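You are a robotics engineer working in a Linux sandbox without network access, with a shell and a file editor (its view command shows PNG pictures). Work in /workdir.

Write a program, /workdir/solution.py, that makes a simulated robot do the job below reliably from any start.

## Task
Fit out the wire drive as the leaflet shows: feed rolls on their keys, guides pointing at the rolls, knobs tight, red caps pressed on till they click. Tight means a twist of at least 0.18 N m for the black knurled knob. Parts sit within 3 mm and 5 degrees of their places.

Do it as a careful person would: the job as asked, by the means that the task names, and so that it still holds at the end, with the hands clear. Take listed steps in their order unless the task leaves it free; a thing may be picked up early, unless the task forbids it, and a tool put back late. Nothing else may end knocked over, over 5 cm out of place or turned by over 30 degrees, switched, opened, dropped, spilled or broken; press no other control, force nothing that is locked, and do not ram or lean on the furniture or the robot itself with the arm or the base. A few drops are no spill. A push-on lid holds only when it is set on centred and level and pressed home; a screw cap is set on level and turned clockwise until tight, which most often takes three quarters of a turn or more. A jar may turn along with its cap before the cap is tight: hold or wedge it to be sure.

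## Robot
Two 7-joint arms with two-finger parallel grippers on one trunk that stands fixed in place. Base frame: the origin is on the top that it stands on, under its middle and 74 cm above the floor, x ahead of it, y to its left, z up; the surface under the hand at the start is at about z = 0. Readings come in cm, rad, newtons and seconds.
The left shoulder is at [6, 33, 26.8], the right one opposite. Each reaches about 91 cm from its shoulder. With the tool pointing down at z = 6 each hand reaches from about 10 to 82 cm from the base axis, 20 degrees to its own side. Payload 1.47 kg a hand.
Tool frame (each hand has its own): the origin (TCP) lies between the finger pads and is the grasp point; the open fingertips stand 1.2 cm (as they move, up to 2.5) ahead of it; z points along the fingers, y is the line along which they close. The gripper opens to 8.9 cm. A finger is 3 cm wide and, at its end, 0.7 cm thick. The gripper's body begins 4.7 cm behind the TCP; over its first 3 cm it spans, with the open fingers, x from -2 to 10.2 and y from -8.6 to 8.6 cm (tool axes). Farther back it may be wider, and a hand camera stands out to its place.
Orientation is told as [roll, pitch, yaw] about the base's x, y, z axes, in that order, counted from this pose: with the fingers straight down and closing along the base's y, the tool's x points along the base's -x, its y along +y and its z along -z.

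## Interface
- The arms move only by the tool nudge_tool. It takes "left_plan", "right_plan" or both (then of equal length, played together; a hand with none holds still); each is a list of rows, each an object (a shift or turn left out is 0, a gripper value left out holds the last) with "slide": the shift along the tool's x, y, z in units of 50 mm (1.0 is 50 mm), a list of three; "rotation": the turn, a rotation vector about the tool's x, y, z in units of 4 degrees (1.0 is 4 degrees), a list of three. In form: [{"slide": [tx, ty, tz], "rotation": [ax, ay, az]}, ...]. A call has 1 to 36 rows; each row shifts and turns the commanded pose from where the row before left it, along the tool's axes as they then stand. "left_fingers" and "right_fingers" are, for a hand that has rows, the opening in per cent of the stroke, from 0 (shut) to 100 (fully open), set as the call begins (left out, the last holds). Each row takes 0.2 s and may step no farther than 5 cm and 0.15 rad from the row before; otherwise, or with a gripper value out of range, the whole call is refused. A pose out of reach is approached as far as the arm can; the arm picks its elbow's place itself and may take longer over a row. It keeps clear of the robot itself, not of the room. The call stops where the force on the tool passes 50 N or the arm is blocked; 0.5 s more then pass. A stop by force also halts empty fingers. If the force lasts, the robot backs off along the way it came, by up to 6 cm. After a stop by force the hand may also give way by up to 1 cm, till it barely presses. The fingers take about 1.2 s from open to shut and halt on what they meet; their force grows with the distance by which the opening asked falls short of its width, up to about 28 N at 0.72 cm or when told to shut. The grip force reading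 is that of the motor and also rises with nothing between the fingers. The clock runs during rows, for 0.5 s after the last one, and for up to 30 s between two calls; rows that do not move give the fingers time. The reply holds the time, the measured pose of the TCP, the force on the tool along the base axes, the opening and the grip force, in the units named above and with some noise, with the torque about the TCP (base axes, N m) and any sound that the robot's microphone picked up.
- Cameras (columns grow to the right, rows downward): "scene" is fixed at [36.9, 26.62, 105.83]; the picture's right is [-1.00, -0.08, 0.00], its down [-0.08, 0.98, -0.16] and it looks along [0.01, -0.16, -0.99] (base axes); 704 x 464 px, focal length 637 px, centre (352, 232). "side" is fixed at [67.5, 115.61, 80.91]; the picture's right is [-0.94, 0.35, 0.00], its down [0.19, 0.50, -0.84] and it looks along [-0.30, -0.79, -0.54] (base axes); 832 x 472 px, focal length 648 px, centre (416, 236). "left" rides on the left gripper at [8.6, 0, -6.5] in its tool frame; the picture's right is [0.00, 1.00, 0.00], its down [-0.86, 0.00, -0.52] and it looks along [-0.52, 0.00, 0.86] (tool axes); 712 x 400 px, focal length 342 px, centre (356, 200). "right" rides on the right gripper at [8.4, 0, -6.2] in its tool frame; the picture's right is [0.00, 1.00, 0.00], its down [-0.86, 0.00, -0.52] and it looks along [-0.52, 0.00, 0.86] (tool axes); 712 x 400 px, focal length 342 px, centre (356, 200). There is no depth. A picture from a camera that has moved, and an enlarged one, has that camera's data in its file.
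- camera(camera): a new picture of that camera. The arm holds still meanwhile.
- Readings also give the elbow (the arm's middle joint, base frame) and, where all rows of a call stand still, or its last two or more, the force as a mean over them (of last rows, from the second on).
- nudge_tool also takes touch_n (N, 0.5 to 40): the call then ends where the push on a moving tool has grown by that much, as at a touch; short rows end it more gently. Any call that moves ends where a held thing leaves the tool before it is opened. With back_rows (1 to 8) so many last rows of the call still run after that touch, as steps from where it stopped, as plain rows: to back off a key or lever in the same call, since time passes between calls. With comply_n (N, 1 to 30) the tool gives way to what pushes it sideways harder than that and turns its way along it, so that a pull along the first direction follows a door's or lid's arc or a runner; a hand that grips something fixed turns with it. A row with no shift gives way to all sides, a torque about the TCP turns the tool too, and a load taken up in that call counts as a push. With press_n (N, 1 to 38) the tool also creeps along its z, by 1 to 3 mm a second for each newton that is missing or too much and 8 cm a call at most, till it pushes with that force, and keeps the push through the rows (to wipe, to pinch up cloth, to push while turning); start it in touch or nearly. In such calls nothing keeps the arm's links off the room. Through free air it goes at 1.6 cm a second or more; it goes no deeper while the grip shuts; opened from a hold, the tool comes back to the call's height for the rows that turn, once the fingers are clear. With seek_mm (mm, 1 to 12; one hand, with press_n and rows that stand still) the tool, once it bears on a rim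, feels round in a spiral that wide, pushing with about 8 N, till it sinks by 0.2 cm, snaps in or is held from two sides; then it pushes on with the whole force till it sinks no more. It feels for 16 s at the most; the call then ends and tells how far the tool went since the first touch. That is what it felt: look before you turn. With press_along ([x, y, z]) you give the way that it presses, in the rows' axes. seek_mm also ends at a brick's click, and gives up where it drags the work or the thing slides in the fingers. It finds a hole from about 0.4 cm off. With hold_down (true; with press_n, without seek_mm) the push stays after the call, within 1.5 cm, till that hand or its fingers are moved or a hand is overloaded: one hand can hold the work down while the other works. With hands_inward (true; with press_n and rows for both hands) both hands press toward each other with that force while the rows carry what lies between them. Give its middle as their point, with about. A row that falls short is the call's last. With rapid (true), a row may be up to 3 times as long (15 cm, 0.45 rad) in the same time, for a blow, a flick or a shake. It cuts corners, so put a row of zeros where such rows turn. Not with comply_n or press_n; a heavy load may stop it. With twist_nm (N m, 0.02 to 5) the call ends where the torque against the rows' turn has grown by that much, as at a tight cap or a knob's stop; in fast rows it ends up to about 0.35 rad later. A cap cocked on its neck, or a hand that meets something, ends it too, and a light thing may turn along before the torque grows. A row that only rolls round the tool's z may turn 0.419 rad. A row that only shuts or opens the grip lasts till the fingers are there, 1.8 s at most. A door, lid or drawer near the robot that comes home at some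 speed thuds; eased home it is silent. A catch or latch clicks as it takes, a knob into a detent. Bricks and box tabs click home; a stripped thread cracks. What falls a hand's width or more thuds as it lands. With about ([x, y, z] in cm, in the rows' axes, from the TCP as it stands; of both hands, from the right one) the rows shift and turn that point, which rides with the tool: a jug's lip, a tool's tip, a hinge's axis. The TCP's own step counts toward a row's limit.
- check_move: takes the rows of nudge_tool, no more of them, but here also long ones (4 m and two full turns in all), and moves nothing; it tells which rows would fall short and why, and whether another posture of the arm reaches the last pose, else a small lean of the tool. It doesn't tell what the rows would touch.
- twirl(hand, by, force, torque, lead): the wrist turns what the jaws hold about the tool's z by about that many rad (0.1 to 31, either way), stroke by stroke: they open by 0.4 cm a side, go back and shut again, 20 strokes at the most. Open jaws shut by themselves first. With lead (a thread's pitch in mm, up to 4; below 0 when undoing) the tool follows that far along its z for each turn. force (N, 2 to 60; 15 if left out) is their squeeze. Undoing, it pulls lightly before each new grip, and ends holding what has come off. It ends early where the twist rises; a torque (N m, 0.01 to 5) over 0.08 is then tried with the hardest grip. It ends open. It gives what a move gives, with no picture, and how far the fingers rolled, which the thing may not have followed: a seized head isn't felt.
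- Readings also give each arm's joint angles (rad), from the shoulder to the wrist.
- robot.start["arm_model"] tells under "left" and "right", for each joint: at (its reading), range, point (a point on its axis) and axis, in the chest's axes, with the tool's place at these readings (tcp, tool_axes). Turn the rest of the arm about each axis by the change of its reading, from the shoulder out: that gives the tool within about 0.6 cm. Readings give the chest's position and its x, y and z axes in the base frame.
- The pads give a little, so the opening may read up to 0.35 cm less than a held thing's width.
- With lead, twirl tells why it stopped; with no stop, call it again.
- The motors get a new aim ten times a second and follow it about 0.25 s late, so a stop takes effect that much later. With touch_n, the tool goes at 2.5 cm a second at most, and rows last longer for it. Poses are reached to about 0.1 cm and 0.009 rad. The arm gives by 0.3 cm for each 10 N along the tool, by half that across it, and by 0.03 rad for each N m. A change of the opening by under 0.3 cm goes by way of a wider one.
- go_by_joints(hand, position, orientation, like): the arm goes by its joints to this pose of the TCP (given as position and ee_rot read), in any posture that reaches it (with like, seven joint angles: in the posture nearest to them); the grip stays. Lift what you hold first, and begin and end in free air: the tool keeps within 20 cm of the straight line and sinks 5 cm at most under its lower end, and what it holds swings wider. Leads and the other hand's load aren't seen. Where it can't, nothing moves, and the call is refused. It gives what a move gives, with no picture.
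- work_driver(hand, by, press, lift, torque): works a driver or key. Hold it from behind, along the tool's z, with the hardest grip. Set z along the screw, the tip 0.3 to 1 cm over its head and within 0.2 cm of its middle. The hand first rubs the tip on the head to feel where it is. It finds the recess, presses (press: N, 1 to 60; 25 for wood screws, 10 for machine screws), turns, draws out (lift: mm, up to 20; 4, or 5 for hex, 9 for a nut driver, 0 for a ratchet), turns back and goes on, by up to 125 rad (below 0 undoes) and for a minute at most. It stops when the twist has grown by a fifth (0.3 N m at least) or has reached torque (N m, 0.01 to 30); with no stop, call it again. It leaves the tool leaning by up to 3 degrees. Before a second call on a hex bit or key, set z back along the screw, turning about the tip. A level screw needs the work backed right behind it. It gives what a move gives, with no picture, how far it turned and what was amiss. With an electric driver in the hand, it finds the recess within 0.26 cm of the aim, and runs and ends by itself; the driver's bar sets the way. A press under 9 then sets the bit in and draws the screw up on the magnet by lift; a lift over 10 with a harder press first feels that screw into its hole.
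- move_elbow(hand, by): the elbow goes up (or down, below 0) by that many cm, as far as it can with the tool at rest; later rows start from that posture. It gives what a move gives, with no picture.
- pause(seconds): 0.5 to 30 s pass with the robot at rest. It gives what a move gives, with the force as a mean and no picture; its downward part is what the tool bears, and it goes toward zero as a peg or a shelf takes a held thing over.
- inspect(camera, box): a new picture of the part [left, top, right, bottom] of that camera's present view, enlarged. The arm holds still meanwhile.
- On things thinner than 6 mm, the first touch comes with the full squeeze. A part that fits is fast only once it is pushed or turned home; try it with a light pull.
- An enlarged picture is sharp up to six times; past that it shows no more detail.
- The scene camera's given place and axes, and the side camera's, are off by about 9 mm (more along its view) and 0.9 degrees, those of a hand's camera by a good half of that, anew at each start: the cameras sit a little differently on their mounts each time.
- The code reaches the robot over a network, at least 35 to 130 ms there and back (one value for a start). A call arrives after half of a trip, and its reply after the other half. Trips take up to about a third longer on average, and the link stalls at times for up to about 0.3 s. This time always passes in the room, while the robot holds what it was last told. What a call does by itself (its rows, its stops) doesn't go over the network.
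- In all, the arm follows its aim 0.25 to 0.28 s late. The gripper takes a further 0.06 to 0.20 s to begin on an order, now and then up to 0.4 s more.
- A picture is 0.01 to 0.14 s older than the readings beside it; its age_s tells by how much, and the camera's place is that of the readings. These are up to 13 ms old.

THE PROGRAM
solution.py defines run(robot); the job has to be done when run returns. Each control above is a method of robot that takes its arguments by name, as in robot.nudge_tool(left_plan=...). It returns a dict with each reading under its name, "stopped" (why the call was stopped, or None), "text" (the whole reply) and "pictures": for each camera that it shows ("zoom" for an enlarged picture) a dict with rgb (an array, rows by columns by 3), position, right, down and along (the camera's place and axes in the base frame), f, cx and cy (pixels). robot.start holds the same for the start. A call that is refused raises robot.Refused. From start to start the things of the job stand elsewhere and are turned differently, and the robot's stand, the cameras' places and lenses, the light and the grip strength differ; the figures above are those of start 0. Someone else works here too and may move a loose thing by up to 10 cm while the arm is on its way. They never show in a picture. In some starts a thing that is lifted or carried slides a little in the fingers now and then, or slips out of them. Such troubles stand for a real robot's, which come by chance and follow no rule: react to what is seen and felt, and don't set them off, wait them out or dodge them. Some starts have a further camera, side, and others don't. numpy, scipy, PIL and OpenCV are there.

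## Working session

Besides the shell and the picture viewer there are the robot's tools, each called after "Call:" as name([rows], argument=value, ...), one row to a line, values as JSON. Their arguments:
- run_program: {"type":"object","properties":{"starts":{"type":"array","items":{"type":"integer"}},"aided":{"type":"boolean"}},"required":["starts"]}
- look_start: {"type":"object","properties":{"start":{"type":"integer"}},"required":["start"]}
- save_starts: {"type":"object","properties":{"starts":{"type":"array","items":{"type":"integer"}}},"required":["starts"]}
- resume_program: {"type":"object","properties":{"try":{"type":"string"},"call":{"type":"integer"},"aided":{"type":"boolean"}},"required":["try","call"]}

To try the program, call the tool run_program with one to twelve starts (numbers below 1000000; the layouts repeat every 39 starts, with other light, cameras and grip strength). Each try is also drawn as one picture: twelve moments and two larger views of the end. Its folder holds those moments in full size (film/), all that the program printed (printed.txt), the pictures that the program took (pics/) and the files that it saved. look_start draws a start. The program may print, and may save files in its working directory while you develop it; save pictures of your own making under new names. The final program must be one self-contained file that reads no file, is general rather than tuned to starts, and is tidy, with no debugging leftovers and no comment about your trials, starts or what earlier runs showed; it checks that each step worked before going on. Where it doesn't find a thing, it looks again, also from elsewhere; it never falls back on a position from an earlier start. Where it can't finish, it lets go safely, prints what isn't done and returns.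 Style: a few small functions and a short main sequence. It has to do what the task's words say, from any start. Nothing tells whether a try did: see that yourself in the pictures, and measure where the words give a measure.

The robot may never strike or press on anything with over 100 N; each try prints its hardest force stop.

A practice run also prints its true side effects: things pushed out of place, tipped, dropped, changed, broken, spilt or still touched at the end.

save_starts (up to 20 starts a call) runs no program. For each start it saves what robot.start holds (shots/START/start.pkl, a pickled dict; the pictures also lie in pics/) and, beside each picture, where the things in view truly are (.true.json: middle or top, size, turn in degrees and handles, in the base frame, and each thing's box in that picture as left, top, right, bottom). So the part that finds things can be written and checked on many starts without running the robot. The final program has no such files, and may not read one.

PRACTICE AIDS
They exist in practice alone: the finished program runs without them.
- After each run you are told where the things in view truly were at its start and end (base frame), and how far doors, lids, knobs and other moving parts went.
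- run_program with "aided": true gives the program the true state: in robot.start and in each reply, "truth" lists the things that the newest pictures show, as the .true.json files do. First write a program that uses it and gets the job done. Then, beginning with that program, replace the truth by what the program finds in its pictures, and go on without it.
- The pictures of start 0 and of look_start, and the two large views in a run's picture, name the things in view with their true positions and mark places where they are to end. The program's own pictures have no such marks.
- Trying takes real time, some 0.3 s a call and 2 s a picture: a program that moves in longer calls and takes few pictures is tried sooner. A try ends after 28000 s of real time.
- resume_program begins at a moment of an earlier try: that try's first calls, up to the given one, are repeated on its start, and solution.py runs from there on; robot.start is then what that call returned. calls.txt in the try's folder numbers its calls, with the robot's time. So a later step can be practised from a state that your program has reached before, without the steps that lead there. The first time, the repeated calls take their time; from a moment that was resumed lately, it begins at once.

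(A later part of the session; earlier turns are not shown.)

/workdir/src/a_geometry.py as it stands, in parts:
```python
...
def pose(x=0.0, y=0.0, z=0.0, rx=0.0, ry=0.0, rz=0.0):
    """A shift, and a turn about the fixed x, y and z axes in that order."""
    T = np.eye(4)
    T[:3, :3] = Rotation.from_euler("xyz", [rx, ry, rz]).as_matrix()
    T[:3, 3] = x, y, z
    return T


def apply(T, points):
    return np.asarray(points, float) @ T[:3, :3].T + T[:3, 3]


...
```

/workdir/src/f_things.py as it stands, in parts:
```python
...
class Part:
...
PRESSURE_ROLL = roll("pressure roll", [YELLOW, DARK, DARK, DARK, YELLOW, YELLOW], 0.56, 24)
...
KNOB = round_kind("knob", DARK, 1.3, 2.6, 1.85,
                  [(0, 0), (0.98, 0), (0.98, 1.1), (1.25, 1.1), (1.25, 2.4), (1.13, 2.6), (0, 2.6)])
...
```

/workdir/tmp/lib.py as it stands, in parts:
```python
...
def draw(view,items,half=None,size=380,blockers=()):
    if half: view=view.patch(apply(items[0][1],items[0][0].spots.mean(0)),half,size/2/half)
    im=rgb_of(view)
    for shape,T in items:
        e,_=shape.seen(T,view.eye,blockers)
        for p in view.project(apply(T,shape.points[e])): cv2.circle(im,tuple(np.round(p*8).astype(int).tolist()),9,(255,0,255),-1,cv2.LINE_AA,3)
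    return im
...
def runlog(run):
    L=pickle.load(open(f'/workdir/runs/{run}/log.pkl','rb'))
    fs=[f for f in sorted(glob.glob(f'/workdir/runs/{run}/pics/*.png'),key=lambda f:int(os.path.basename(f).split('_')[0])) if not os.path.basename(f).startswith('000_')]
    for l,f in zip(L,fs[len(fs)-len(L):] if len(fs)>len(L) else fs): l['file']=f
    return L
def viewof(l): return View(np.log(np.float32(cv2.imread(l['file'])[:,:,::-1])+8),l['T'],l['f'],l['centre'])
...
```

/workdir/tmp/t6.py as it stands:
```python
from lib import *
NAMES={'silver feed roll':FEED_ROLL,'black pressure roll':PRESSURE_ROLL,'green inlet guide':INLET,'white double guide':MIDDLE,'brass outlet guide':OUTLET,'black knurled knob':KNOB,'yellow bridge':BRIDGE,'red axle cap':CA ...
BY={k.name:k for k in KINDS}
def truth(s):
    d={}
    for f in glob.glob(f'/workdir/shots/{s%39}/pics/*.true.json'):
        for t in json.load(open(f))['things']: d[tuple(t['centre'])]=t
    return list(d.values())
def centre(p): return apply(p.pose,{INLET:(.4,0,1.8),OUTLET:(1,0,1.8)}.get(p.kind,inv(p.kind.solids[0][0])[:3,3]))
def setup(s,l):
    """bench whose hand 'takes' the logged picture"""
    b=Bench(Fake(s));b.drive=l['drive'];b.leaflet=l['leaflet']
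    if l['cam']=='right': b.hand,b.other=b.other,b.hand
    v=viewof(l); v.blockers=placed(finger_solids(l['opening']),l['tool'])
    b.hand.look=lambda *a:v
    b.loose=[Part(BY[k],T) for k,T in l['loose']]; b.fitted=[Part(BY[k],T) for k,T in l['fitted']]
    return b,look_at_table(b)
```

Call:
run_program(starts=[2,9,18,28,31,4,5,6,7,8,10,30], aided=true)

```text
start 2: the program ran to its end; ended at 1280 s after 429 calls; force stops 0; side effects: none; picture: runs/020_start2/film.png
truly, at the start (base frame, cm): silver feed roll middle [18.8, -38.7, 0.6], turned -60.0 degrees; black pressure roll middle [24.6, -11.7, 0.6], turned -27.0 degrees; silver feed roll middle [18.0, -20.6, 0.6], turned -161.0 degrees; black pressure roll middle [10.4, -11.8, 0.6], turned -111.0 degrees; yellow bridge middle [16.6, -2.2, 0.5], turned 114.0 degrees; green inlet guide middle [44.3, -33.1, 0.7], turned 122.0 degrees; white double guide middle [60.7, -20.5, 1.8], turned -11.0 degrees; brass outlet guide middle [62.3, -28.1, 1.8], turned -109.0 degrees; black knurled knob middle [38.0, -43.8, 1.3], turned -45.0 degrees; red axle cap middle [34.0, -40.4, 0.8], turned -64.0 degrees; black knurled knob middle [49.8, -49.7, 1.3], turned 69.0 degrees; red axle cap middle [43.7, -37.0, 0.8], turned -132.0 degrees; leaflet middle [46.2, 3.3, 13.3], turned -54.0 degrees
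truly, at the end (base frame, cm): silver feed roll middle [29.1, -22.7, 8.7], turned -134.0 degrees; black pressure roll middle [36.6, -24.7, 8.7], turned 76.0 degrees; silver feed roll middle [33.9, -27.4, 8.7], turned -72.0 degrees; black pressure roll middle [31.8, -19.9, 8.7], turned 115.0 degrees; yellow bridge middle [16.6, -2.2, 0.5], turned 114.0 degrees; green inlet guide middle [27.6, -18.4, 8.6], turned -45.0 degrees; white double guide middle [32.9, -23.7, 8.6], turned -45.0 degrees; brass outlet guide middle [37.7, -28.5, 8.6], turned 135.0 degrees; black knurled knob middle [29.1, -22.6, 10.6], turned -101.0 degrees; red axle cap middle [34.0, -40.4, 0.8], turned -64.0 degrees; black knurled knob middle [41.4, -48.1, 1.3], turned 68.0 degrees; red axle cap middle [43.7, -37.0, 0.8], turned -132.0 degrees
Trying again: the fingers did not get the green guide.
Trying again: the brass guide is not home.
Trying again: the brass guide is not home.
Trying again: the knob did not screw down.
Trying again: the knob is not where it was seen.
Trying again: the knob lies where the hand cannot get at it.
Trying again: the knob lies where the hand cannot get at it.
Trying again: the knob lies where the hand cannot get at it.
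Trying again: the knob lies where the hand cannot get at it.
Trying again: the knob lies where the hand cannot get at it.
Trying again: the knob lies where the hand cannot get at it.
Trying again: the knob lies where the hand cannot get at it.
Trying again: the knob lies where the hand cannot get at it.
Trying again: the knob lies where the hand cannot get at it.
Trying again: the knob lies where the hand cannot get at it.
Trying again: the knob lies where the hand cannot get at it.
Trying again: the knob lies where the hand cannot get at it.
Stopped: the knob could not be fitted. Not fitted: knob, bridge, cap, cap.
cpu 208 pictures 102 calls 428

start 9: the program ran to its end; ended at 1052 s after 441 calls; force stops 0; side effects: none; picture: runs/020_start9/film.png
truly, at the start (base frame, cm): silver feed roll middle [17.4, -15.6, 0.6], turned 79.0 degrees; black pressure roll middle [13.2, -0.5, 0.6], turned -120.0 degrees; silver feed roll middle [-1.2, -13.8, 0.6], turned -30.0 degrees; black pressure roll middle [6.6, 10.1, 0.6], turned -173.0 degrees; yellow bridge middle [20.8, 13.2, 0.5], turned 168.0 degrees; green inlet guide middle [39.0, -13.2, 0.7], turned -124.0 degrees; white double guide middle [44.9, -18.7, 2.0], turned 45.0 degrees; brass outlet guide middle [35.0, -28.9, 1.8], turned -79.0 degrees; black knurled knob middle [31.5, -23.5, 1.3], turned 62.0 degrees; red axle cap middle [37.2, -10.1, 0.8], turned 153.0 degrees; black knurled knob middle [24.6, -32.7, 1.3], turned 124.0 degrees; red axle cap middle [44.8, -27.7, 0.8], turned -74.0 degrees; leaflet middle [53.4, 5.0, 13.3], turned -59.0 degrees
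truly, at the end (base frame, cm): silver feed roll middle [26.9, -13.3, 8.7], turned -75.0 degrees; black pressure roll middle [29.6, -10.6, 8.7], turned 167.0 degrees; silver feed roll middle [22.0, -8.5, 8.7], turned -136.0 degrees; black pressure roll middle [24.7, -5.8, 8.7], turned 154.0 degrees; yellow bridge middle [27.2, -8.2, 9.8], turned 135.0 degrees; green inlet guide middle [20.6, -4.3, 8.6], turned -44.0 degrees; white double guide middle [25.8, -9.5, 8.6], turned 135.0 degrees; brass outlet guide middle [30.6, -14.4, 8.6], turned 135.0 degrees; black knurled knob middle [26.9, -13.3, 10.6], turned 40.0 degrees; red axle cap middle [24.7, -5.8, 11.1], turned 106.0 degrees; black knurled knob middle [22.1, -8.5, 10.6], turned -30.0 degrees; red axle cap middle [29.6, -10.6, 11.1], turned -15.0 degrees
Trying again: the right arm did not arrive (stopped (right hand): the held thing left the tool; the commanded pose is now the measured one).
The drive is fitted out.
cpu 153 pictures 102 calls 437

start 18: the program ran to its end; ended at 909 s after 374 calls; force stops 0; side effects: none; picture: runs/020_start18/film.png
truly, at the start (base frame, cm): silver feed roll middle [18.8, 40.1, 0.6], turned -161.0 degrees; black pressure roll middle [42.5, 21.2, 0.6], turned -77.0 degrees; silver feed roll middle [42.1, 44.2, 0.6], turned -123.0 degrees; black pressure roll middle [54.8, 35.5, 0.6], turned 38.0 degrees; yellow bridge middle [15.9, 30.5, 0.5], turned -119.0 degrees; green inlet guide middle [27.8, 10.2, 1.8], turned 48.0 degrees; white double guide middle [31.5, -4.4, 1.8], turned 100.0 degrees; brass outlet guide middle [21.6, 1.1, 2.0], turned -45.0 degrees; black knurled knob middle [17.7, 23.8, 1.3], turned -179.0 degrees; red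 axle cap middle [32.3, 6.3, 0.8], turned -145.0 degrees; black knurled knob middle [8.4, 13.5, 1.3], turned 16.0 degrees; red axle cap middle [23.1, 13.8, 0.8], turned 9.0 degrees; leaflet middle [57.6, 10.4, 13.3], turned -129.0 degrees
truly, at the end (base frame, cm): silver feed roll middle [29.1, 22.7, 8.7], turned -165.0 degrees; black pressure roll middle [31.8, 20.0, 8.7], turned -92.0 degrees; silver feed roll middle [34.0, 27.5, 8.7], turned 134.0 degrees; black pressure roll middle [36.6, 24.7, 8.7], turned 8.0 degrees; yellow bridge middle [15.9, 30.5, 0.5], turned -119.0 degrees; green inlet guide middle [38.1, 28.9, 8.6], turned -135.0 degrees; white double guide middle [32.9, 23.7, 8.6], turned -135.0 degrees; brass outlet guide middle [28.1, 18.9, 8.6], turned 45.0 degrees; black knurled knob middle [33.9, 27.4, 10.6], turned 50.0 degrees; red axle cap middle [32.3, 6.3, 0.8], turned -145.0 degrees; black knurled knob middle [29.1, 22.6, 10.6], turned 173.0 degrees; red axle cap middle [23.1, 13.8, 0.8], turned 9.0 degrees
Trying again: the left hand did not arrive (out of reach).
Trying again: the left hand did not arrive (out of reach).
Trying again: the left hand did not arrive (out of reach).
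Trying again: the left hand did not arrive (out of reach).
Trying again: the left hand did not arrive (out of reach).
Trying again: the left hand did not arrive (out of reach).
Trying again: the left hand did not arrive (out of reach).
Trying again: the left hand did not arrive (out of reach).
Trying again: the left hand did not arrive (out of reach).
Trying again: the left hand did not arrive (out of reach).
Trying again: the left hand did not arrive (out of reach).
Trying again: the left hand did not arrive (out of reach).
Stopped: the bridge could not be fitted. Not fitted: bridge, cap, cap.
cpu 109 pictures 78 calls 356

start 28: the program ran to its end; ended at 1012 s after 411 calls; force stops 0; side effects: none; picture: runs/020_start28/film.png
truly, at the start (base frame, cm): silver feed roll middle [23.6, -13.7, 0.6], turned 179.0 degrees; black pressure roll middle [44.0, -19.1, 0.6], turned -85.0 degrees; silver feed roll middle [24.1, 6.5, 0.6], turned 90.0 degrees; black pressure roll middle [30.0, -0.4, 0.6], turned -108.0 degrees; yellow bridge middle [41.7, -7.0, 0.5], turned -36.0 degrees; green inlet guide middle [33.8, -39.3, 0.7], turned -136.0 degrees; white double guide middle [42.0, -58.5, 1.8], turned 127.0 degrees; brass outlet guide middle [43.7, -44.4, 1.8], turned -16.0 degrees; black knurled knob middle [23.5, -40.4, 1.3], turned 112.0 degrees; red axle cap middle [29.4, -43.8, 0.8], turned 127.0 degrees; black knurled knob middle [21.0, -46.6, 1.3], turned -90.0 degrees; red axle cap middle [30.3, -49.8, 0.8], turned 138.0 degrees
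truly, at the end (base frame, cm): silver feed roll middle [29.6, -21.6, 8.7], turned -180.0 degrees; black pressure roll middle [33.4, -28.4, 8.7], turned -25.0 degrees; silver feed roll middle [29.6, -28.4, 8.7], turned -121.0 degrees; black pressure roll middle [33.4, -21.6, 8.7], turned -124.0 degrees; yellow bridge middle [33.4, -25.0, 9.8], turned -90.0 degrees; green inlet guide middle [31.5, -17.6, 8.6], turned -90.0 degrees; white double guide middle [31.5, -25.0, 8.6], turned -90.0 degrees; brass outlet guide middle [31.5, -31.8, 8.6], turned 90.0 degrees; black knurled knob middle [29.6, -28.4, 10.6], turned -122.0 degrees; red axle cap middle [33.4, -21.6, 11.1], turned -128.0 degrees; black knurled knob middle [29.6, -21.6, 10.6], turned 80.0 degrees; red axle cap middle [33.4, -28.4, 11.1], turned -178.0 degrees
The drive is fitted out.
cpu 158 pictures 92 calls 408

start 31: the program ran to its end; ended at 353 s after 104 calls; force stops 0; side effects: none; picture: runs/020_start31/film.png
truly, at the start (base frame, cm): silver feed roll middle [12.5, -9.9, 0.6], turned -127.0 degrees; black pressure roll middle [25.9, 1.1, 0.6], turned 101.0 degrees; silver feed roll middle [-5.9, 6.0, 0.6], turned 99.0 degrees; black pressure roll middle [16.2, 6.8, 0.6], turned 36.0 degrees; yellow bridge middle [8.4, 11.8, 0.5], turned 0.0 degrees; green inlet guide middle [42.4, -15.6, 2.0], turned 45.0 degrees; white double guide middle [44.9, -18.7, 2.0], turned 45.0 degrees; brass outlet guide middle [49.6, -18.9, 1.8], turned -161.0 degrees; black knurled knob middle [23.2, -38.0, 1.3], turned 63.0 degrees; red axle cap middle [30.0, -29.7, 0.8], turned 120.0 degrees; black knurled knob middle [29.4, -22.6, 1.3], turned 88.0 degrees; red axle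 cap middle [37.2, -28.7, 0.8], turned -11.0 degrees; leaflet middle [47.1, 10.9, 13.3], turned -60.0 degrees
truly, at the end (base frame, cm): silver feed roll middle [22.0, -8.5, 8.7], turned -136.0 degrees; black pressure roll middle [25.9, 1.1, 0.6], turned 101.0 degrees; silver feed roll middle [-5.9, 6.0, 0.6], turned 99.0 degrees; black pressure roll middle [16.2, 6.8, 0.6], turned 36.0 degrees; yellow bridge middle [8.4, 11.8, 0.5], turned 0.0 degrees; green inlet guide middle [42.4, -15.6, 2.0], turned 45.0 degrees; white double guide middle [44.9, -18.7, 2.0], turned 45.0 degrees; brass outlet guide middle [49.6, -18.9, 1.8], turned -161.0 degrees; black knurled knob middle [23.2, -38.0, 1.3], turned 63.0 degrees; red axle cap middle [30.0, -29.7, 0.8], turned 120.0 degrees; black knurled knob middle [29.4, -22.6, 1.3], turned 88.0 degrees; red axle cap middle [37.2, -28.7, 0.8], turned -11.0 degrees
Trying again: there is no clear way for the right arm.
Trying again: there is no clear way for the right arm.
Trying again: there is no clear way for the right arm.
Trying again: there is no clear way for the right arm.
Trying again: there is no clear way for the right arm.
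Trying again: there is no clear way for the right arm.
Trying again: there is no clear way for the right arm.
Trying again: there is no clear way for the right arm.
Trying again: there is no clear way for the right arm.
Trying again: there is no clear way for the right arm.
Trying again: there is no clear way for the right arm.
Trying again: there is no clear way for the right arm.
Stopped: the feed roll could not be fitted. Not fitted: feed roll, pressure roll, pressure roll, green guide, white guide, brass guide, knob, knob, bridge, cap, cap.
cpu 267 pictures 43 calls 104

start 4: the program ran to its end; ended at 987 s after 431 calls; force stops 0; side effects: none; picture: runs/020_start4/film.png
truly, at the start (base frame, cm): silver feed roll middle [36.3, 41.2, 0.6], turned -180.0 degrees; black pressure roll middle [43.5, 36.9, 0.6], turned 6.0 degrees; silver feed roll middle [31.9, 53.3, 0.6], turned -158.0 degrees; black pressure roll middle [50.7, 39.2, 0.6], turned -160.0 degrees; yellow bridge middle [19.1, 37.6, 0.5], turned -88.0 degrees; green inlet guide middle [30.1, 8.1, 1.8], turned -110.0 degrees; white double guide middle [34.9, -0.5, 1.8], turned -150.0 degrees; brass outlet guide middle [27.8, -6.1, 1.8], turned 167.0 degrees; black knurled knob middle [10.4, 20.5, 1.3], turned 18.0 degrees; red axle cap middle [19.0, 13.5, 0.8], turned 163.0 degrees; black knurled knob middle [13.8, -6.1, 1.3], turned 6.0 degrees; red axle cap middle [9.5, 13.8, 0.8], turned 122.0 degrees; leaflet middle [62.1, 10.3, 13.3], turned -140.0 degrees
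truly, at the end (base frame, cm): silver feed roll middle [29.1, 22.7, 8.7], turned -166.0 degrees; black pressure roll middle [31.8, 20.0, 8.7], turned 31.0 degrees; silver feed roll middle [33.9, 27.5, 8.7], turned 139.0 degrees; black pressure roll middle [36.6, 24.8, 8.7], turned -174.0 degrees; yellow bridge middle [34.2, 22.3, 9.8], turned -135.0 degrees; green inlet guide middle [38.1, 28.9, 8.6], turned -135.0 degrees; white double guide middle [32.9, 23.7, 8.6], turned -135.0 degrees; brass outlet guide middle [28.0, 18.9, 8.6], turned 45.0 degrees; black knurled knob middle [33.9, 27.4, 10.6], turned -16.0 degrees; red axle cap middle [31.8, 20.0, 11.1], turned -137.0 degrees; black knurled knob middle [29.1, 22.6, 10.6], turned 16.0 degrees; red axle cap middle [36.6, 24.8, 11.1], turned -13.0 degrees
Trying again: the brass guide is not home.
Trying again: the fingers did not get the knob.
The drive is fitted out.
cpu 108 pictures 107 calls 427

start 5: the program ran to its end; ended at 658 s after 309 calls; force stops 0; side effects: none; picture: runs/020_start5/film.png
truly, at the start (base frame, cm): silver feed roll middle [5.9, -14.8, 0.6], turned 86.0 degrees; black pressure roll middle [17.1, -14.2, 0.6], turned 66.0 degrees; silver feed roll middle [-10.9, -5.9, 0.6], turned 64.0 degrees; black pressure roll middle [8.1, 6.8, 0.6], turned 130.0 degrees; yellow bridge middle [19.1, 15.4, 0.5], turned -99.0 degrees; green inlet guide middle [40.2, -14.5, 1.8], turned -91.0 degrees; white double guide middle [44.9, -18.7, 2.0], turned 45.0 degrees; brass outlet guide middle [48.4, -20.9, 2.0], turned 45.0 degrees; black knurled knob middle [23.7, -24.9, 1.3], turned -117.0 degrees; red axle cap middle [29.4, -26.4, 0.8], turned -8.0 degrees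; black knurled knob middle [42.3, -33.5, 1.3], turned 43.0 degrees; red axle cap middle [37.2, -20.3, 0.8], turned 48.0 degrees; leaflet middle [54.3, 1.6, 13.3], turned -55.0 degrees
truly, at the end (base frame, cm): silver feed roll middle [26.9, -13.3, 8.7], turned -78.0 degrees; black pressure roll middle [24.7, -5.8, 8.7], turned -115.0 degrees; silver feed roll middle [22.1, -8.5, 8.7], turned -135.0 degrees; black pressure roll middle [29.5, -10.6, 8.7], turned 145.0 degrees; yellow bridge middle [19.1, 15.4, 0.5], turned -99.0 degrees; green inlet guide middle [20.6, -4.3, 8.6], turned -45.0 degrees; white double guide middle [25.8, -9.5, 8.6], turned -45.0 degrees; brass outlet guide middle [30.6, -14.3, 8.6], turned 135.0 degrees; black knurled knob middle [22.1, -8.5, 10.6], turned 57.0 degrees; red axle cap middle [29.4, -26.4, 0.8], turned -8.0 degrees; black knurled knob middle [42.3, -33.5, 1.3], turned 43.0 degrees; red axle cap middle [37.2, -20.3, 0.8], turned 48.0 degrees
Trying again: the right hand did not arrive (stopped in row 1 (right hand): the held thing left the tool; the commanded pose is now the measured one).
Trying again: the knob lies where the hand cannot get at it.
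Trying again: the knob lies where the hand cannot get at it.
Trying again: the knob lies where the hand cannot get at it.
Trying again: the knob lies where the hand cannot get at it.
Trying again: the knob lies where the hand cannot get at it.
Trying again: the knob lies where the hand cannot get at it.
Trying again: the knob lies where the hand cannot get at it.
Trying again: the knob lies where the hand cannot get at it.
Trying again: the knob lies where the hand cannot get at it.
Trying again: the knob lies where the hand cannot get at it.
Trying again: the knob lies where the hand cannot get at it.
Trying again: the knob lies where the hand cannot get at it.
Stopped: the knob could not be fitted. Not fitted: knob, bridge, cap, cap.
cpu 144 pictures 80 calls 306

start 6: the program ran to its end; ended at 931 s after 398 calls; force stops 0; side effects: none; picture: runs/020_start6/film.png
truly, at the start (base frame, cm): silver feed roll middle [43.3, 29.5, 0.6], turned 3.0 degrees; black pressure roll middle [46.7, 16.1, 0.6], turned -6.0 degrees; silver feed roll middle [50.1, 35.2, 0.6], turned -176.0 degrees; black pressure roll middle [53.2, 25.5, 0.6], turned 39.0 degrees; yellow bridge middle [37.1, 36.3, 0.5], turned -36.0 degrees; green inlet guide middle [24.0, 7.0, 1.8], turned -160.0 degrees; white double guide middle [23.7, -2.5, 2.0], turned -45.0 degrees; brass outlet guide middle [21.6, -6.0, 2.0], turned -45.0 degrees; black knurled knob middle [21.6, 31.5, 1.3], turned -98.0 degrees; red axle cap middle [19.8, 15.5, 0.8], turned 102.0 degrees; black knurled knob middle [21.5, 20.2, 1.3], turned 146.0 degrees; red axle cap middle [33.0, 1.2, 0.8], turned 74.0 degrees; leaflet middle [58.9, 5.7, 13.3], turned -140.0 degrees
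truly, at the end (base frame, cm): silver feed roll middle [29.1, 15.6, 8.7], turned -167.0 degrees; black pressure roll middle [36.6, 17.7, 8.7], turned -64.0 degrees; silver feed roll middle [33.9, 20.4, 8.7], turned 135.0 degrees; black pressure roll middle [31.8, 12.9, 8.7], turned 3.0 degrees; yellow bridge middle [34.2, 15.3, 9.8], turned 45.0 degrees; green inlet guide middle [38.1, 21.9, 8.6], turned -135.0 degrees; white double guide middle [32.9, 16.6, 8.6], turned -134.0 degrees; brass outlet guide middle [28.0, 11.8, 8.6], turned 46.0 degrees; black knurled knob middle [33.9, 20.4, 10.6], turned 61.0 degrees; red axle cap middle [36.6, 17.7, 11.1], turned -108.0 degrees; black knurled knob middle [29.1, 15.6, 10.6], turned -176.0 degrees; red axle cap middle [31.8, 12.9, 11.1], turned 104.0 degrees
Trying again: the fingers did not get the pressure roll.
Trying again: the brass guide is not home.
The drive is fitted out.
cpu 88 pictures 88 calls 394

start 7: the program ran to its end; ended at 888 s after 356 calls; force stops 0; side effects: none; picture: runs/020_start7/film.png
truly, at the start (base frame, cm): silver feed roll middle [35.2, -4.7, 0.6], turned -74.0 degrees; black pressure roll middle [49.8, -9.1, 0.6], turned 95.0 degrees; silver feed roll middle [38.1, 11.5, 0.6], turned -13.0 degrees; black pressure roll middle [18.5, 14.6, 0.6], turned 89.0 degrees; yellow bridge middle [17.6, 0.3, 0.5], turned 153.0 degrees; green inlet guide middle [44.2, -29.1, 1.8], turned -26.0 degrees; white double guide middle [42.6, -39.7, 1.8], turned -35.0 degrees; brass outlet guide middle [39.5, -44.0, 2.0], turned 0.0 degrees; black knurled knob middle [19.4, -27.9, 1.3], turned -23.0 degrees; red axle cap middle [43.2, -35.1, 0.8], turned 107.0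 degrees; black knurled knob middle [13.0, -43.3, 1.3], turned -88.0 degrees; red axle cap middle [28.9, -36.0, 0.8], turned -59.0 degrees; leaflet middle [64.5, -19.0, 13.3], turned -94.0 degrees
truly, at the end (base frame, cm): silver feed roll middle [29.6, -23.4, 8.7], turned -119.0 degrees; black pressure roll middle [33.4, -16.6, 8.7], turned 64.0 degrees; silver feed roll middle [29.6, -16.6, 8.7], turned 178.0 degrees; black pressure roll middle [33.4, -23.4, 8.7], turned 30.0 degrees; yellow bridge middle [33.4, -20.0, 9.8], turned 90.0 degrees; green inlet guide middle [31.5, -12.6, 8.6], turned -90.0 degrees; white double guide middle [31.5, -20.0, 8.6], turned -90.0 degrees; brass outlet guide middle [31.5, -26.8, 8.6], turned 90.0 degrees; black knurled knob middle [29.6, -23.4, 10.6], turned 64.0 degrees; red axle cap middle [33.4, -16.6, 11.1], turned 76.0 degrees; black knurled knob middle [29.6, -16.6, 10.6], turned 81.0 degrees; red axle cap middle [33.4, -23.4, 11.1], turned -31.0 degrees
The drive is fitted out.
cpu 83 pictures 86 calls 353

start 8: the program ran to its end; ended at 752 s after 329 calls; force stops 0; side effects: none; picture: runs/020_start8/film.png
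truly, at the start (base frame, cm): silver feed roll middle [22.2, -3.5, 0.6], turned -156.0 degrees; black pressure roll middle [23.4, -11.7, 0.6], turned 12.0 degrees; silver feed roll middle [14.4, 0.0, 0.6], turned 72.0 degrees; black pressure roll middle [36.3, -3.0, 0.6], turned 143.0 degrees; yellow bridge middle [43.1, -2.3, 0.5], turned 87.0 degrees; green inlet guide middle [38.9, -36.0, 2.0], turned 0.0 degrees; white double guide middle [38.5, -40.0, 2.0], turned 0.0 degrees; brass outlet guide middle [39.5, -44.0, 2.0], turned 0.0 degrees; black knurled knob middle [23.3, -23.0, 1.3], turned -65.0 degrees; red axle cap middle [26.3, -37.9, 0.8], turned -115.0 degrees; red axle cap middle [31.9, -41.9, 0.8], turned 141.0 degrees; leaflet middle [60.1, -21.8, 13.3], turned -93.0 degrees
truly, at the end (base frame, cm): silver feed roll middle [29.6, -23.4, 8.7], turned -120.0 degrees; black pressure roll middle [33.4, -16.6, 8.7], turned -4.0 degrees; silver feed roll middle [29.6, -16.6, 8.7], turned 180.0 degrees; black pressure roll middle [33.4, -23.4, 8.7], turned 172.0 degrees; yellow bridge middle [43.1, -2.3, 0.5], turned 87.0 degrees; green inlet guide middle [31.5, -12.6, 8.6], turned -90.0 degrees; white double guide middle [31.5, -20.0, 8.6], turned -90.0 degrees; brass outlet guide middle [31.5, -26.8, 8.6], turned 90.0 degrees; black knurled knob middle [29.6, -16.6, 10.6], turned 85.0 degrees; red axle cap middle [26.3, -37.9, 0.8], turned -115.0 degrees; black knurled knob middle [11.3, -40.0, 1.3], turned 73.0 degrees; red axle cap middle [31.9, -41.9, 0.8], turned 141.0 degrees
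Trying again: the fingers did not get the knob.
Trying again: the right arm did not arrive (stopped (right hand): the held thing left the tool; the commanded pose is now the measured one).
Trying again: the fingers did not get the knob.
Trying again: the knob lies where the hand cannot get at it.
Trying again: the knob lies where the hand cannot get at it.
Trying again: the knob lies where the hand cannot get at it.
Trying again: the knob lies where the hand cannot get at it.
Trying again: the knob lies where the hand cannot get at it.
Trying again: the knob lies where the hand cannot get at it.
Trying again: the knob lies where the hand cannot get at it.
Trying again: the knob lies where the hand cannot get at it.
Trying again: the knob lies where the hand cannot get at it.
Trying again: the knob lies where the hand cannot get at it.
Trying again: the knob lies where the hand cannot get at it.
Trying again: the knob lies where the hand cannot get at it.
Stopped: the knob could not be fitted. Not fitted: knob, bridge, cap, cap.
cpu 158 pictures 83 calls 327

start 10: the program ran to its end; ended at 402 s after 184 calls; force stops 0; side effects: none; picture: runs/020_start10/film.png
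truly, at the start (base frame, cm): silver feed roll middle [18.7, -19.5, 0.6], turned 122.0 degrees; black pressure roll middle [33.9, -11.6, 0.6], turned -73.0 degrees; silver feed roll middle [9.1, -17.5, 0.6], turned -107.0 degrees; black pressure roll middle [10.0, -8.7, 0.6], turned 32.0 degrees; yellow bridge middle [25.3, 0.4, 0.5], turned 119.0 degrees; green inlet guide middle [49.4, -29.8, 2.0], turned 45.0 degrees; white double guide middle [66.4, -29.5, 1.8], turned 16.0 degrees; brass outlet guide middle [54.4, -25.5, 1.8], turned 51.0 degrees; black knurled knob middle [34.5, -50.4, 1.3], turned -173.0 degrees; red axle cap middle [32.0, -42.7, 0.8], turned 67.0 degrees; black knurled knob middle [37.2, -56.4, 1.3], turned -22.0 degrees; red axle cap middle [43.4, -42.7, 0.8], turned 171.0 degrees; leaflet middle [48.5, 5.2, 13.3], turned -38.0 degrees
truly, at the end (base frame, cm): silver feed roll middle [33.9, -27.4, 8.7], turned -77.0 degrees; black pressure roll middle [31.8, -19.9, 8.7], turned -147.0 degrees; silver feed roll middle [29.1, -22.6, 8.7], turned -132.0 degrees; black pressure roll middle [10.0, -8.7, 0.6], turned 32.0 degrees; yellow bridge middle [25.3, 0.4, 0.5], turned 119.0 degrees; green inlet guide middle [49.4, -29.8, 2.0], turned 45.0 degrees; white double guide middle [66.4, -29.5, 1.8], turned 16.0 degrees; brass outlet guide middle [54.4, -25.5, 1.8], turned 51.0 degrees; black knurled knob middle [34.5, -50.4, 1.3], turned -173.0 degrees; red axle cap middle [32.0, -42.7, 0.8], turned 67.0 degrees; black knurled knob middle [37.2, -56.4, 1.3], turned -22.0 degrees; red axle cap middle [43.4, -42.7, 0.8], turned 171.0 degrees
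Trying again: the pressure roll lies where the hand cannot get at it.
Trying again: the pressure roll lies where the hand cannot get at it.
Trying again: the pressure roll lies where the hand cannot get at it.
Trying again: the pressure roll lies where the hand cannot get at it.
Trying again: the pressure roll lies where the hand cannot get at it.
Trying again: the pressure roll lies where the hand cannot get at it.
Trying again: the pressure roll lies where the hand cannot get at it.
Trying again: the pressure roll lies where the hand cannot get at it.
Trying again: the pressure roll lies where the hand cannot get at it.
Trying again: the pressure roll lies where the hand cannot get at it.
Trying again: the pressure roll lies where the hand cannot get at it.
Trying again: the pressure roll lies where the hand cannot get at it.
Stopped: the pressure roll could not be fitted. Not fitted: pressure roll, green guide, white guide, brass guide, knob, knob, bridge, cap, cap.
cpu 209 pictures 61 calls 181

start 30: the program ran to its end; ended at 863 s after 557 calls; force stops 0; side effects: none; picture: runs/020_start30/film.png
truly, at the start (base frame, cm): silver feed roll middle [38.8, 42.2, 0.6], turned -91.0 degrees; black pressure roll middle [50.0, 19.7, 0.6], turned 1.0 degrees; silver feed roll middle [51.2, 45.2, 0.6], turned -66.0 degrees; black pressure roll middle [48.9, 30.8, 0.6], turned -115.0 degrees; yellow bridge middle [22.1, 32.7, 0.5], turned 5.0 degrees; green inlet guide middle [46.8, 9.3, 1.8], turned 131.0 degrees; white double guide middle [25.7, 4.2, 1.8], turned -51.0 degrees; brass outlet guide middle [18.0, -7.6, 0.7], turned 86.0 degrees; black knurled knob middle [21.6, 17.1, 1.3], turned 122.0 degrees; red axle cap middle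 [34.8, 0.3, 0.8], turned -8.0 degrees; black knurled knob middle [16.4, 9.5, 1.3], turned -157.0 degrees; red axle cap middle [14.4, -2.2, 0.8], turned -99.0 degrees; leaflet middle [59.2, -3.6, 13.3], turned -140.0 degrees
truly, at the end (base frame, cm): silver feed roll middle [33.9, 20.4, 8.7], turned 130.0 degrees; black pressure roll middle [31.8, 12.9, 8.7], turned -29.0 degrees; silver feed roll middle [29.2, 15.6, 8.7], turned -164.0 degrees; black pressure roll middle [36.7, 17.7, 8.7], turned -178.0 degrees; yellow bridge middle [22.1, 32.7, 0.5], turned 5.0 degrees; green inlet guide middle [38.1, 21.9, 8.6], turned -135.0 degrees; white double guide middle [32.9, 16.6, 8.6], turned 45.0 degrees; brass outlet guide middle [18.0, -7.6, 0.7], turned 86.0 degrees; black knurled knob middle [21.6, 17.1, 1.3], turned 122.0 degrees; red axle cap middle [34.8, 0.3, 0.8], turned -8.0 degrees; black knurled knob middle [16.4, 9.5, 1.3], turned -157.0 degrees; red axle cap middle [14.4, -2.2, 0.8], turned -99.0 degrees
Trying again: the fingers did not get the feed roll.
Trying again: the white guide is not home.
Trying again: the white guide is not home.
Trying again: the white guide is not home.
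Trying again: the white guide is not home.
Trying again: the white guide is not home.
Trying again: the white guide is not home.
Trying again: the white guide is not home.
Trying again: the white guide is not home.
Trying again: the white guide is not home.
Trying again: the white guide is not home.
Trying again: the white guide is not home.
Trying again: the white guide is not home.
Stopped: the white guide could not be fitted. Not fitted: white guide, brass guide, knob, knob, bridge, cap, cap.
cpu 118 pictures 139 calls 557
```

```bash
cd /workdir; show(){ n=$(grep -n "$2" runs/$1/trace.txt | head -1 | cut -d: -f1); sed -n "$((n-$3)),$((n+$4))p" runs/$1/trace.txt | cut -c1-${5:-150} | sed 's/  */ /g'; echo; }; declare -f show > tmp/show.sh; show 020_start5 FAILED 5 0; grep "found\|measured" runs/020_start5/trace.txt | tail -2 | cut -c1-150; show 020_start2 "did not screw" 19 0 170;  grep "found\|measured" runs/020_start2/trace.txt | tail -3 | cut -c1-150; grep "found\|measured\|FAILED" runs/020_start8/trace.txt | tail -20 | head -9 | cut -c1-150
```

```text
231 nudge {'touch_n': 5} 373.5 [47.88, -21.55, 6.46] [-0.002, 0.003, 0.791] [-0.1, -1.0, 0.4] 2.0 
232 nudge {'touch_n': 4} 375.3 [47.83, -21.5, 5.2] [-0.002, 0.003, 0.791] [0.2, -0.1, -0.9] 2.0 
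233 nudge {'right_fingers': 0.0} 376.5 [47.8, -21.53, 5.2] [-0.002, 0.003, 0.791] [-0.3, -0.5, -0.4] 1.4 
234 nudge {'touch_n': 12} 377.9 [47.87, -21.56, 6.55] [-0.002, 0.003, 0.791] [-0.6, -0.8, 0.9] 0.0 
235 nudge 378.6 [47.92, -21.54, 6.65] [-0.002, 0.002, 0.791] [0.4, 0.2, 0.6] 0.0 stopped in row 1 (right hand): the held thing left the tool; the com
 # FAILED the right hand did not arrive (stopped in row 1 (right hand): the held thing left the tool; the commanded pose is now the measured one)

    # REFUSED go_by_joints it found no way there; nothing moved
    # REFUSED go_by_joints it found no way there; nothing moved
 # lowered [-0.003 0.031 0.6 -0.185 0.092 0.085]
358 twirl {'by': 31, 'force': 25, 'torque': 0.26, 'lead': 1.0} 693.0 [29.12, -22.58, 13.52] [-0.012, -0.01, 0.073] [-0.4, -0.9, -0.2] 3.84 {'fingers rolled': '21.118', '
 # twirled [ 0.055 0.017 0.321 -0.84 0.309 49.068]
359 twirl {'by': 31, 'force': 25, 'torque': 0.26, 'lead': 1.0} 755.9 [29.14, -22.64, 13.39] [0.0, 0.0, -0.117] [0.1, 0.2, -0.2] 3.84 {'fingers rolled': '15.882', 'stroke
 # twirled [ 0.028 0.005 0.19 0. 0. 38.187]
360 twirl {'by': 31, 'force': 25, 'torque': 0.26, 'lead': 1.0} 779.1 [29.09, -22.62, 13.42] [0.005, 0.004, 3.117] [-0.4, 0.3, 0.0] 3.85 the twist at the wrist rose to the
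 # twirled [ -0.034 0.024 0.22 0.342 -0.134 -136.519]
361 twirl {'by': 31, 'force': 25, 'torque': 0.26, 'lead': 1.0} 791.3 [29.1, -22.62, 13.41] [0.004, 0.003, 3.087] [0.8, -0.2, 0.4] 3.85 the twist at the wrist rose to the 
 # twirled [ -0.027 0.026 0.21 0.263 -0.113 -138.238]
362 twirl {'by': 31, 'force': 25, 'torque': 0.26, 'lead': 1.0} 803.7 [29.11, -22.63, 13.4] [0.002, 0.002, 3.063] [0.0, -0.4, 0.2] 3.85 the twist at the wrist rose to the 
 # twirled [ -0.021 0.023 0.2 0.157 -0.042 -139.612]
363 twirl {'by': 31, 'force': 25, 'torque': 0.26, 'lead': 1.0} 816.2 [29.1, -22.63, 13.4] [0.002, 0.002, 3.037] [0.3, 0.1, 0.4] 3.84 the twist at the wrist rose to the to
 # twirled [ -0.031 0.026 0.2 0.157 -0.042 -141.102]
364 twirl {'by': -31, 'force': 40, 'lead': -1.0} 891.4 [29.1, -22.65, 13.64] [-0.002, -0.005, 0.964] [0.5, 0.2, 0.5] 3.84 {'fingers rolled': '-16.773', 'strokes': '7'}
365 twirl {'by': -31, 'force': 40, 'lead': -1.0} 954.2 [29.16, -22.63, 13.88] [0.014, -0.002, 0.965] [-0.1, -0.2, 0.4] 3.84 {'fingers rolled': '-12.566', 'strokes': '5'}
366 twirl {'by': -31, 'force': 40, 'lead': -1.0} 1000.9 [29.15, -22.63, 14.63] [0.003, -0.004, 0.97] [0.2, -0.4, -0.4] 2.55 it has come off its thread and is still held {
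367 nudge {'right_fingers': 0.0} 1001.7 [29.15, -22.64, 14.62] [0.003, -0.004, 0.97] [-0.2, -0.9, -0.6] 2.55 
368 nudge {'touch_n': 12} 1004.2 [29.18, -22.63, 19.17] [0.003, -0.004, 0.97] [-0.3, 0.3, -0.1] 2.55 
369 nudge 1005.2 [29.17, -22.71, 20.73] [0.003, -0.004, 0.97] [0.0, -0.4, -0.9] 2.55 
 # FAILED the knob did not screw down

    # measured 0.000 [ 48.821 -48.904   0.      0.      0.      0.   ] was [ 49.871 -49.654   0.      0.      0.      0.   ] ['true', [41.4, -48.1, 1.
    # found knob [ 39.328 -33.244   1.3    90.      0.    154.173] 0.756
    # measured 0.843 [ 38.593 -51.971  -0.      0.      0.      0.   ] was [ 38.589 -51.981  -0.      0.      0.      0.   ] ['true', [38.6, -51.9, 1.
    # FAILED the right arm did not arrive (stopped (right hand): the held thing left the tool; the commanded pose is now the measured one)
    # found knob [ 22.063 -21.051   0.      0.      0.      0.   ] 0.732
    # measured 0.741 [ 11.308 -39.981   0.      0.      0.      0.   ] was [ 11.247 -39.93    0.      0.      0.      0.   ] ['true', [11.3, -40.0, 1.
    # FAILED the fingers did not get the knob
    # found knob [ 33.949 -30.98    0.      0.      0.      0.   ] 0.714
    # measured 0.711 [ 22.076 -21.031   0.      0.      0.      0.   ] was [ 22.063 -21.051   0.      0.      0.      0.   ] ['true', [22.1, -21.0, 1.
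    # REFUSED go_by_joints it found no way there; nothing moved
    # REFUSED go_by_joints it found no way there; nothing moved
    # FAILED the knob lies where the hand cannot get at it
```

```bash
cd /workdir; . tmp/show.sh; show 020_start18 FAILED 9 0 260; show 020_start8 "did not get the knob" 7 0 120 | tail -3; n=$(grep -n "did not get the knob" runs/020_start8/trace.txt | tail -1 | cut -d: -f1); sed -n "$((n-6)),$((n-3))p" runs/020_start8/trace.txt | cut -c1-160| sed 's/  */ /g'; for s in 10 5; do grep "# found" runs/020_start$s/trace.txt | grep "knob\|pressure" | cut -c1-100 | sed 's/  */ /g'; done; grep -h "seated" runs/020_start30/trace.txt runs/020_start6/trace.txt | awk '$3<0.7' | cut -c1-110 | sed 's/  */ /g' | sed -n '1,4p;49,56p'
```

```text
 # halving [ 0.984 -0.804 -0.527 2.69 2.697 -1.223 1.877] [ 1.111 -0.762 -0.73 2.998 2.497 -0.873 2.052] [ 17.776 33.833 8.76 -180. -0. -118.987]
314 go_by 849.6 [20.03, 34.27, 14.38] [0.002, -0.038, 1.103] [0.3, 0.0, 0.9] 2.47 dq 0.05 
 # REFUSED go_by_joints it found no way there; nothing moved
 # halving [ 1.048 -0.783 -0.629 2.844 2.597 -1.048 1.964] [ 1.111 -0.762 -0.73 2.998 2.497 -0.873 2.052] [ 17.776 33.833 8.76 -180. -0. -118.987]
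315 go_by 850.6 [19.05, 34.08, 11.5] [-0.002, -0.019, 1.085] [0.5, 0.1, -0.7] 2.47 dq 0.05 
 # REFUSED go_by_joints it found no way there; nothing moved
 # halving [ 1.079 -0.772 -0.679 2.921 2.547 -0.96 2.008] [ 1.111 -0.762 -0.73 2.998 2.497 -0.873 2.052] [ 17.776 33.833 8.76 -180. -0. -118.987]
316 nudge {'touch_n': 15} 851.8 [18.67, 34.0, 10.62] [-0.002, -0.019, 1.077] [-0.5, 0.0, -0.7] 2.47 {'left hand out of reach, approached as far as the arm can': "row 1 (row 1: the arm would meet the robot's body; short by 0.6 cm and 0.0 rad)"}
317 nudge {'touch_n': 15} 852.6 [18.68, 34.0, 10.63] [-0.002, -0.019, 1.077] [-0.1, -0.5, -0.2] 2.47 {'left hand out of reach, approached as far as the arm can': "row 1 (row 1: the arm would meet the robot's body; short by 1.0 cm and 0.017 rad)"}
 # FAILED the left hand did not arrive (out of reach)

236 nudge 401.2 [14.21, -42.91, 11.57] [-0.002, -0.518, 2.358] [-0.3, -0.3, -0.2] 3.2 
 # FAILED the fingers did not get the knob

274 nudge {'touch_n': 4} 464.4 [12.56, -41.26, 6.38] [0.003, -0.522, 2.358] [-0.6, 0.4, 0.1] 3.18 {'right hand out of reach, approached as far as the arm can':
275 nudge {'right_fingers': 0.0} 465.8 [12.56, -41.26, 6.38] [0.003, -0.522, 2.358] [0.2, 0.0, 0.0] 0.01 
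276 nudge {'right_fingers': 35.96} 467.3 [12.56, -41.26, 6.37] [0.003, -0.522, 2.358] [-0.3, 1.0, 0.0] 3.21 
277 nudge {'touch_n': 12} 468.1 [12.59, -41.24, 6.46] [0.003, -0.522, 2.358] [-0.2, 0.9, 0.3] 3.21 {'right hand out of reach, approached as far as the arm can'
 # found knob [ 37.262 -56.377 0. 0. 0. 0. ] 0.845
 # found knob [ 34.571 -50.327 0. 0. 0. 0. ] 0.882
 # found pressure roll [ 33.993 -11.583 0. 0. 0. 0. ] 0.977
 # found pressure roll [ 43.555 -29.219 1.8 90. 0. -140.092] 0.665
 # found pressure roll [ 17.145 -14.155 0. 0. 0. 0. ] 0.718
 # found pressure roll [8.084 6.876 0. 0. 0. 0. ] 0.828
 # found knob [ 23.665 -24.84 0. 0. 0. 0. ] 0.773
 # found knob [ 36.517 -13.411 2.6 180. 0. 0. ] 0.775
 # seated 0.000 0 [ 0. -0. 0. 0. 0. 0.] ['true', [32.9, 16.6, 8.6], 46.0, 0] [32.883 16.631 8.6 ]
 # seated 0.000 0 [ 0. -0. 0. 0. 0. 0.] ['true', [32.9, 16.6, 8.6], 46.0, 0] [32.883 16.631 8.6 ]
 # seated 0.000 0 [ 0. -0. 0. 0. 0. 0.] ['true', [32.9, 16.6, 8.6], 46.0, 0] [32.883 16.631 8.6 ]
 # seated 0.000 0 [0. 0. 0. 0. 0. 0.] ['true', [32.9, 16.6, 8.6], 45.0, 0] [32.883 16.631 8.6 ]
```

```bash
cd /workdir; export OMP_NUM_THREADS=1; cat > tmp/t15.py <<'E'
from t6 import *
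ims=[]
for run,kind,xy in (('020_start10',PRESSURE_ROLL,(43.555,-29.219)),('020_start5',KNOB,(36.517,-13.411)),('020_start2',KNOB,(39.328,-33.244)),('020_start8',KNOB,(33.949,-30.98)),('015_start3',KNOB,(51.05,-21.34))):
    L=runlog(run)
    for i,l in enumerate(L):
        hit=[T for k,T in (l['loose'] or []) if k==kind.name and norm(T[:2,3]-xy)<0.2]
        if hit: break
    else: i=len(L); hit=None
    l=L[i-1]; v=viewof(l)
    T=hit[0] if hit else pose(*xy)
    print(run,apply(inv(l['drive']),Part(kind,T).middle),l['tag'])
    ims.append(draw(v,[(kind.shape,T)],5,250))
cv2.imwrite('tmp/o.png',np.hstack(ims))
E
python3 tmp/t15.py
```

```text
020_start10 [10.879  3.653 -6.   ] notice
020_start5 [10.313  4.836 -6.5  ] notice
020_start2 [10.875 -0.976 -6.5  ] notice
020_start8 [10.976  2.459 -6.5  ] notice
015_start3 [14.952  9.108 -6.5  ] notice
```

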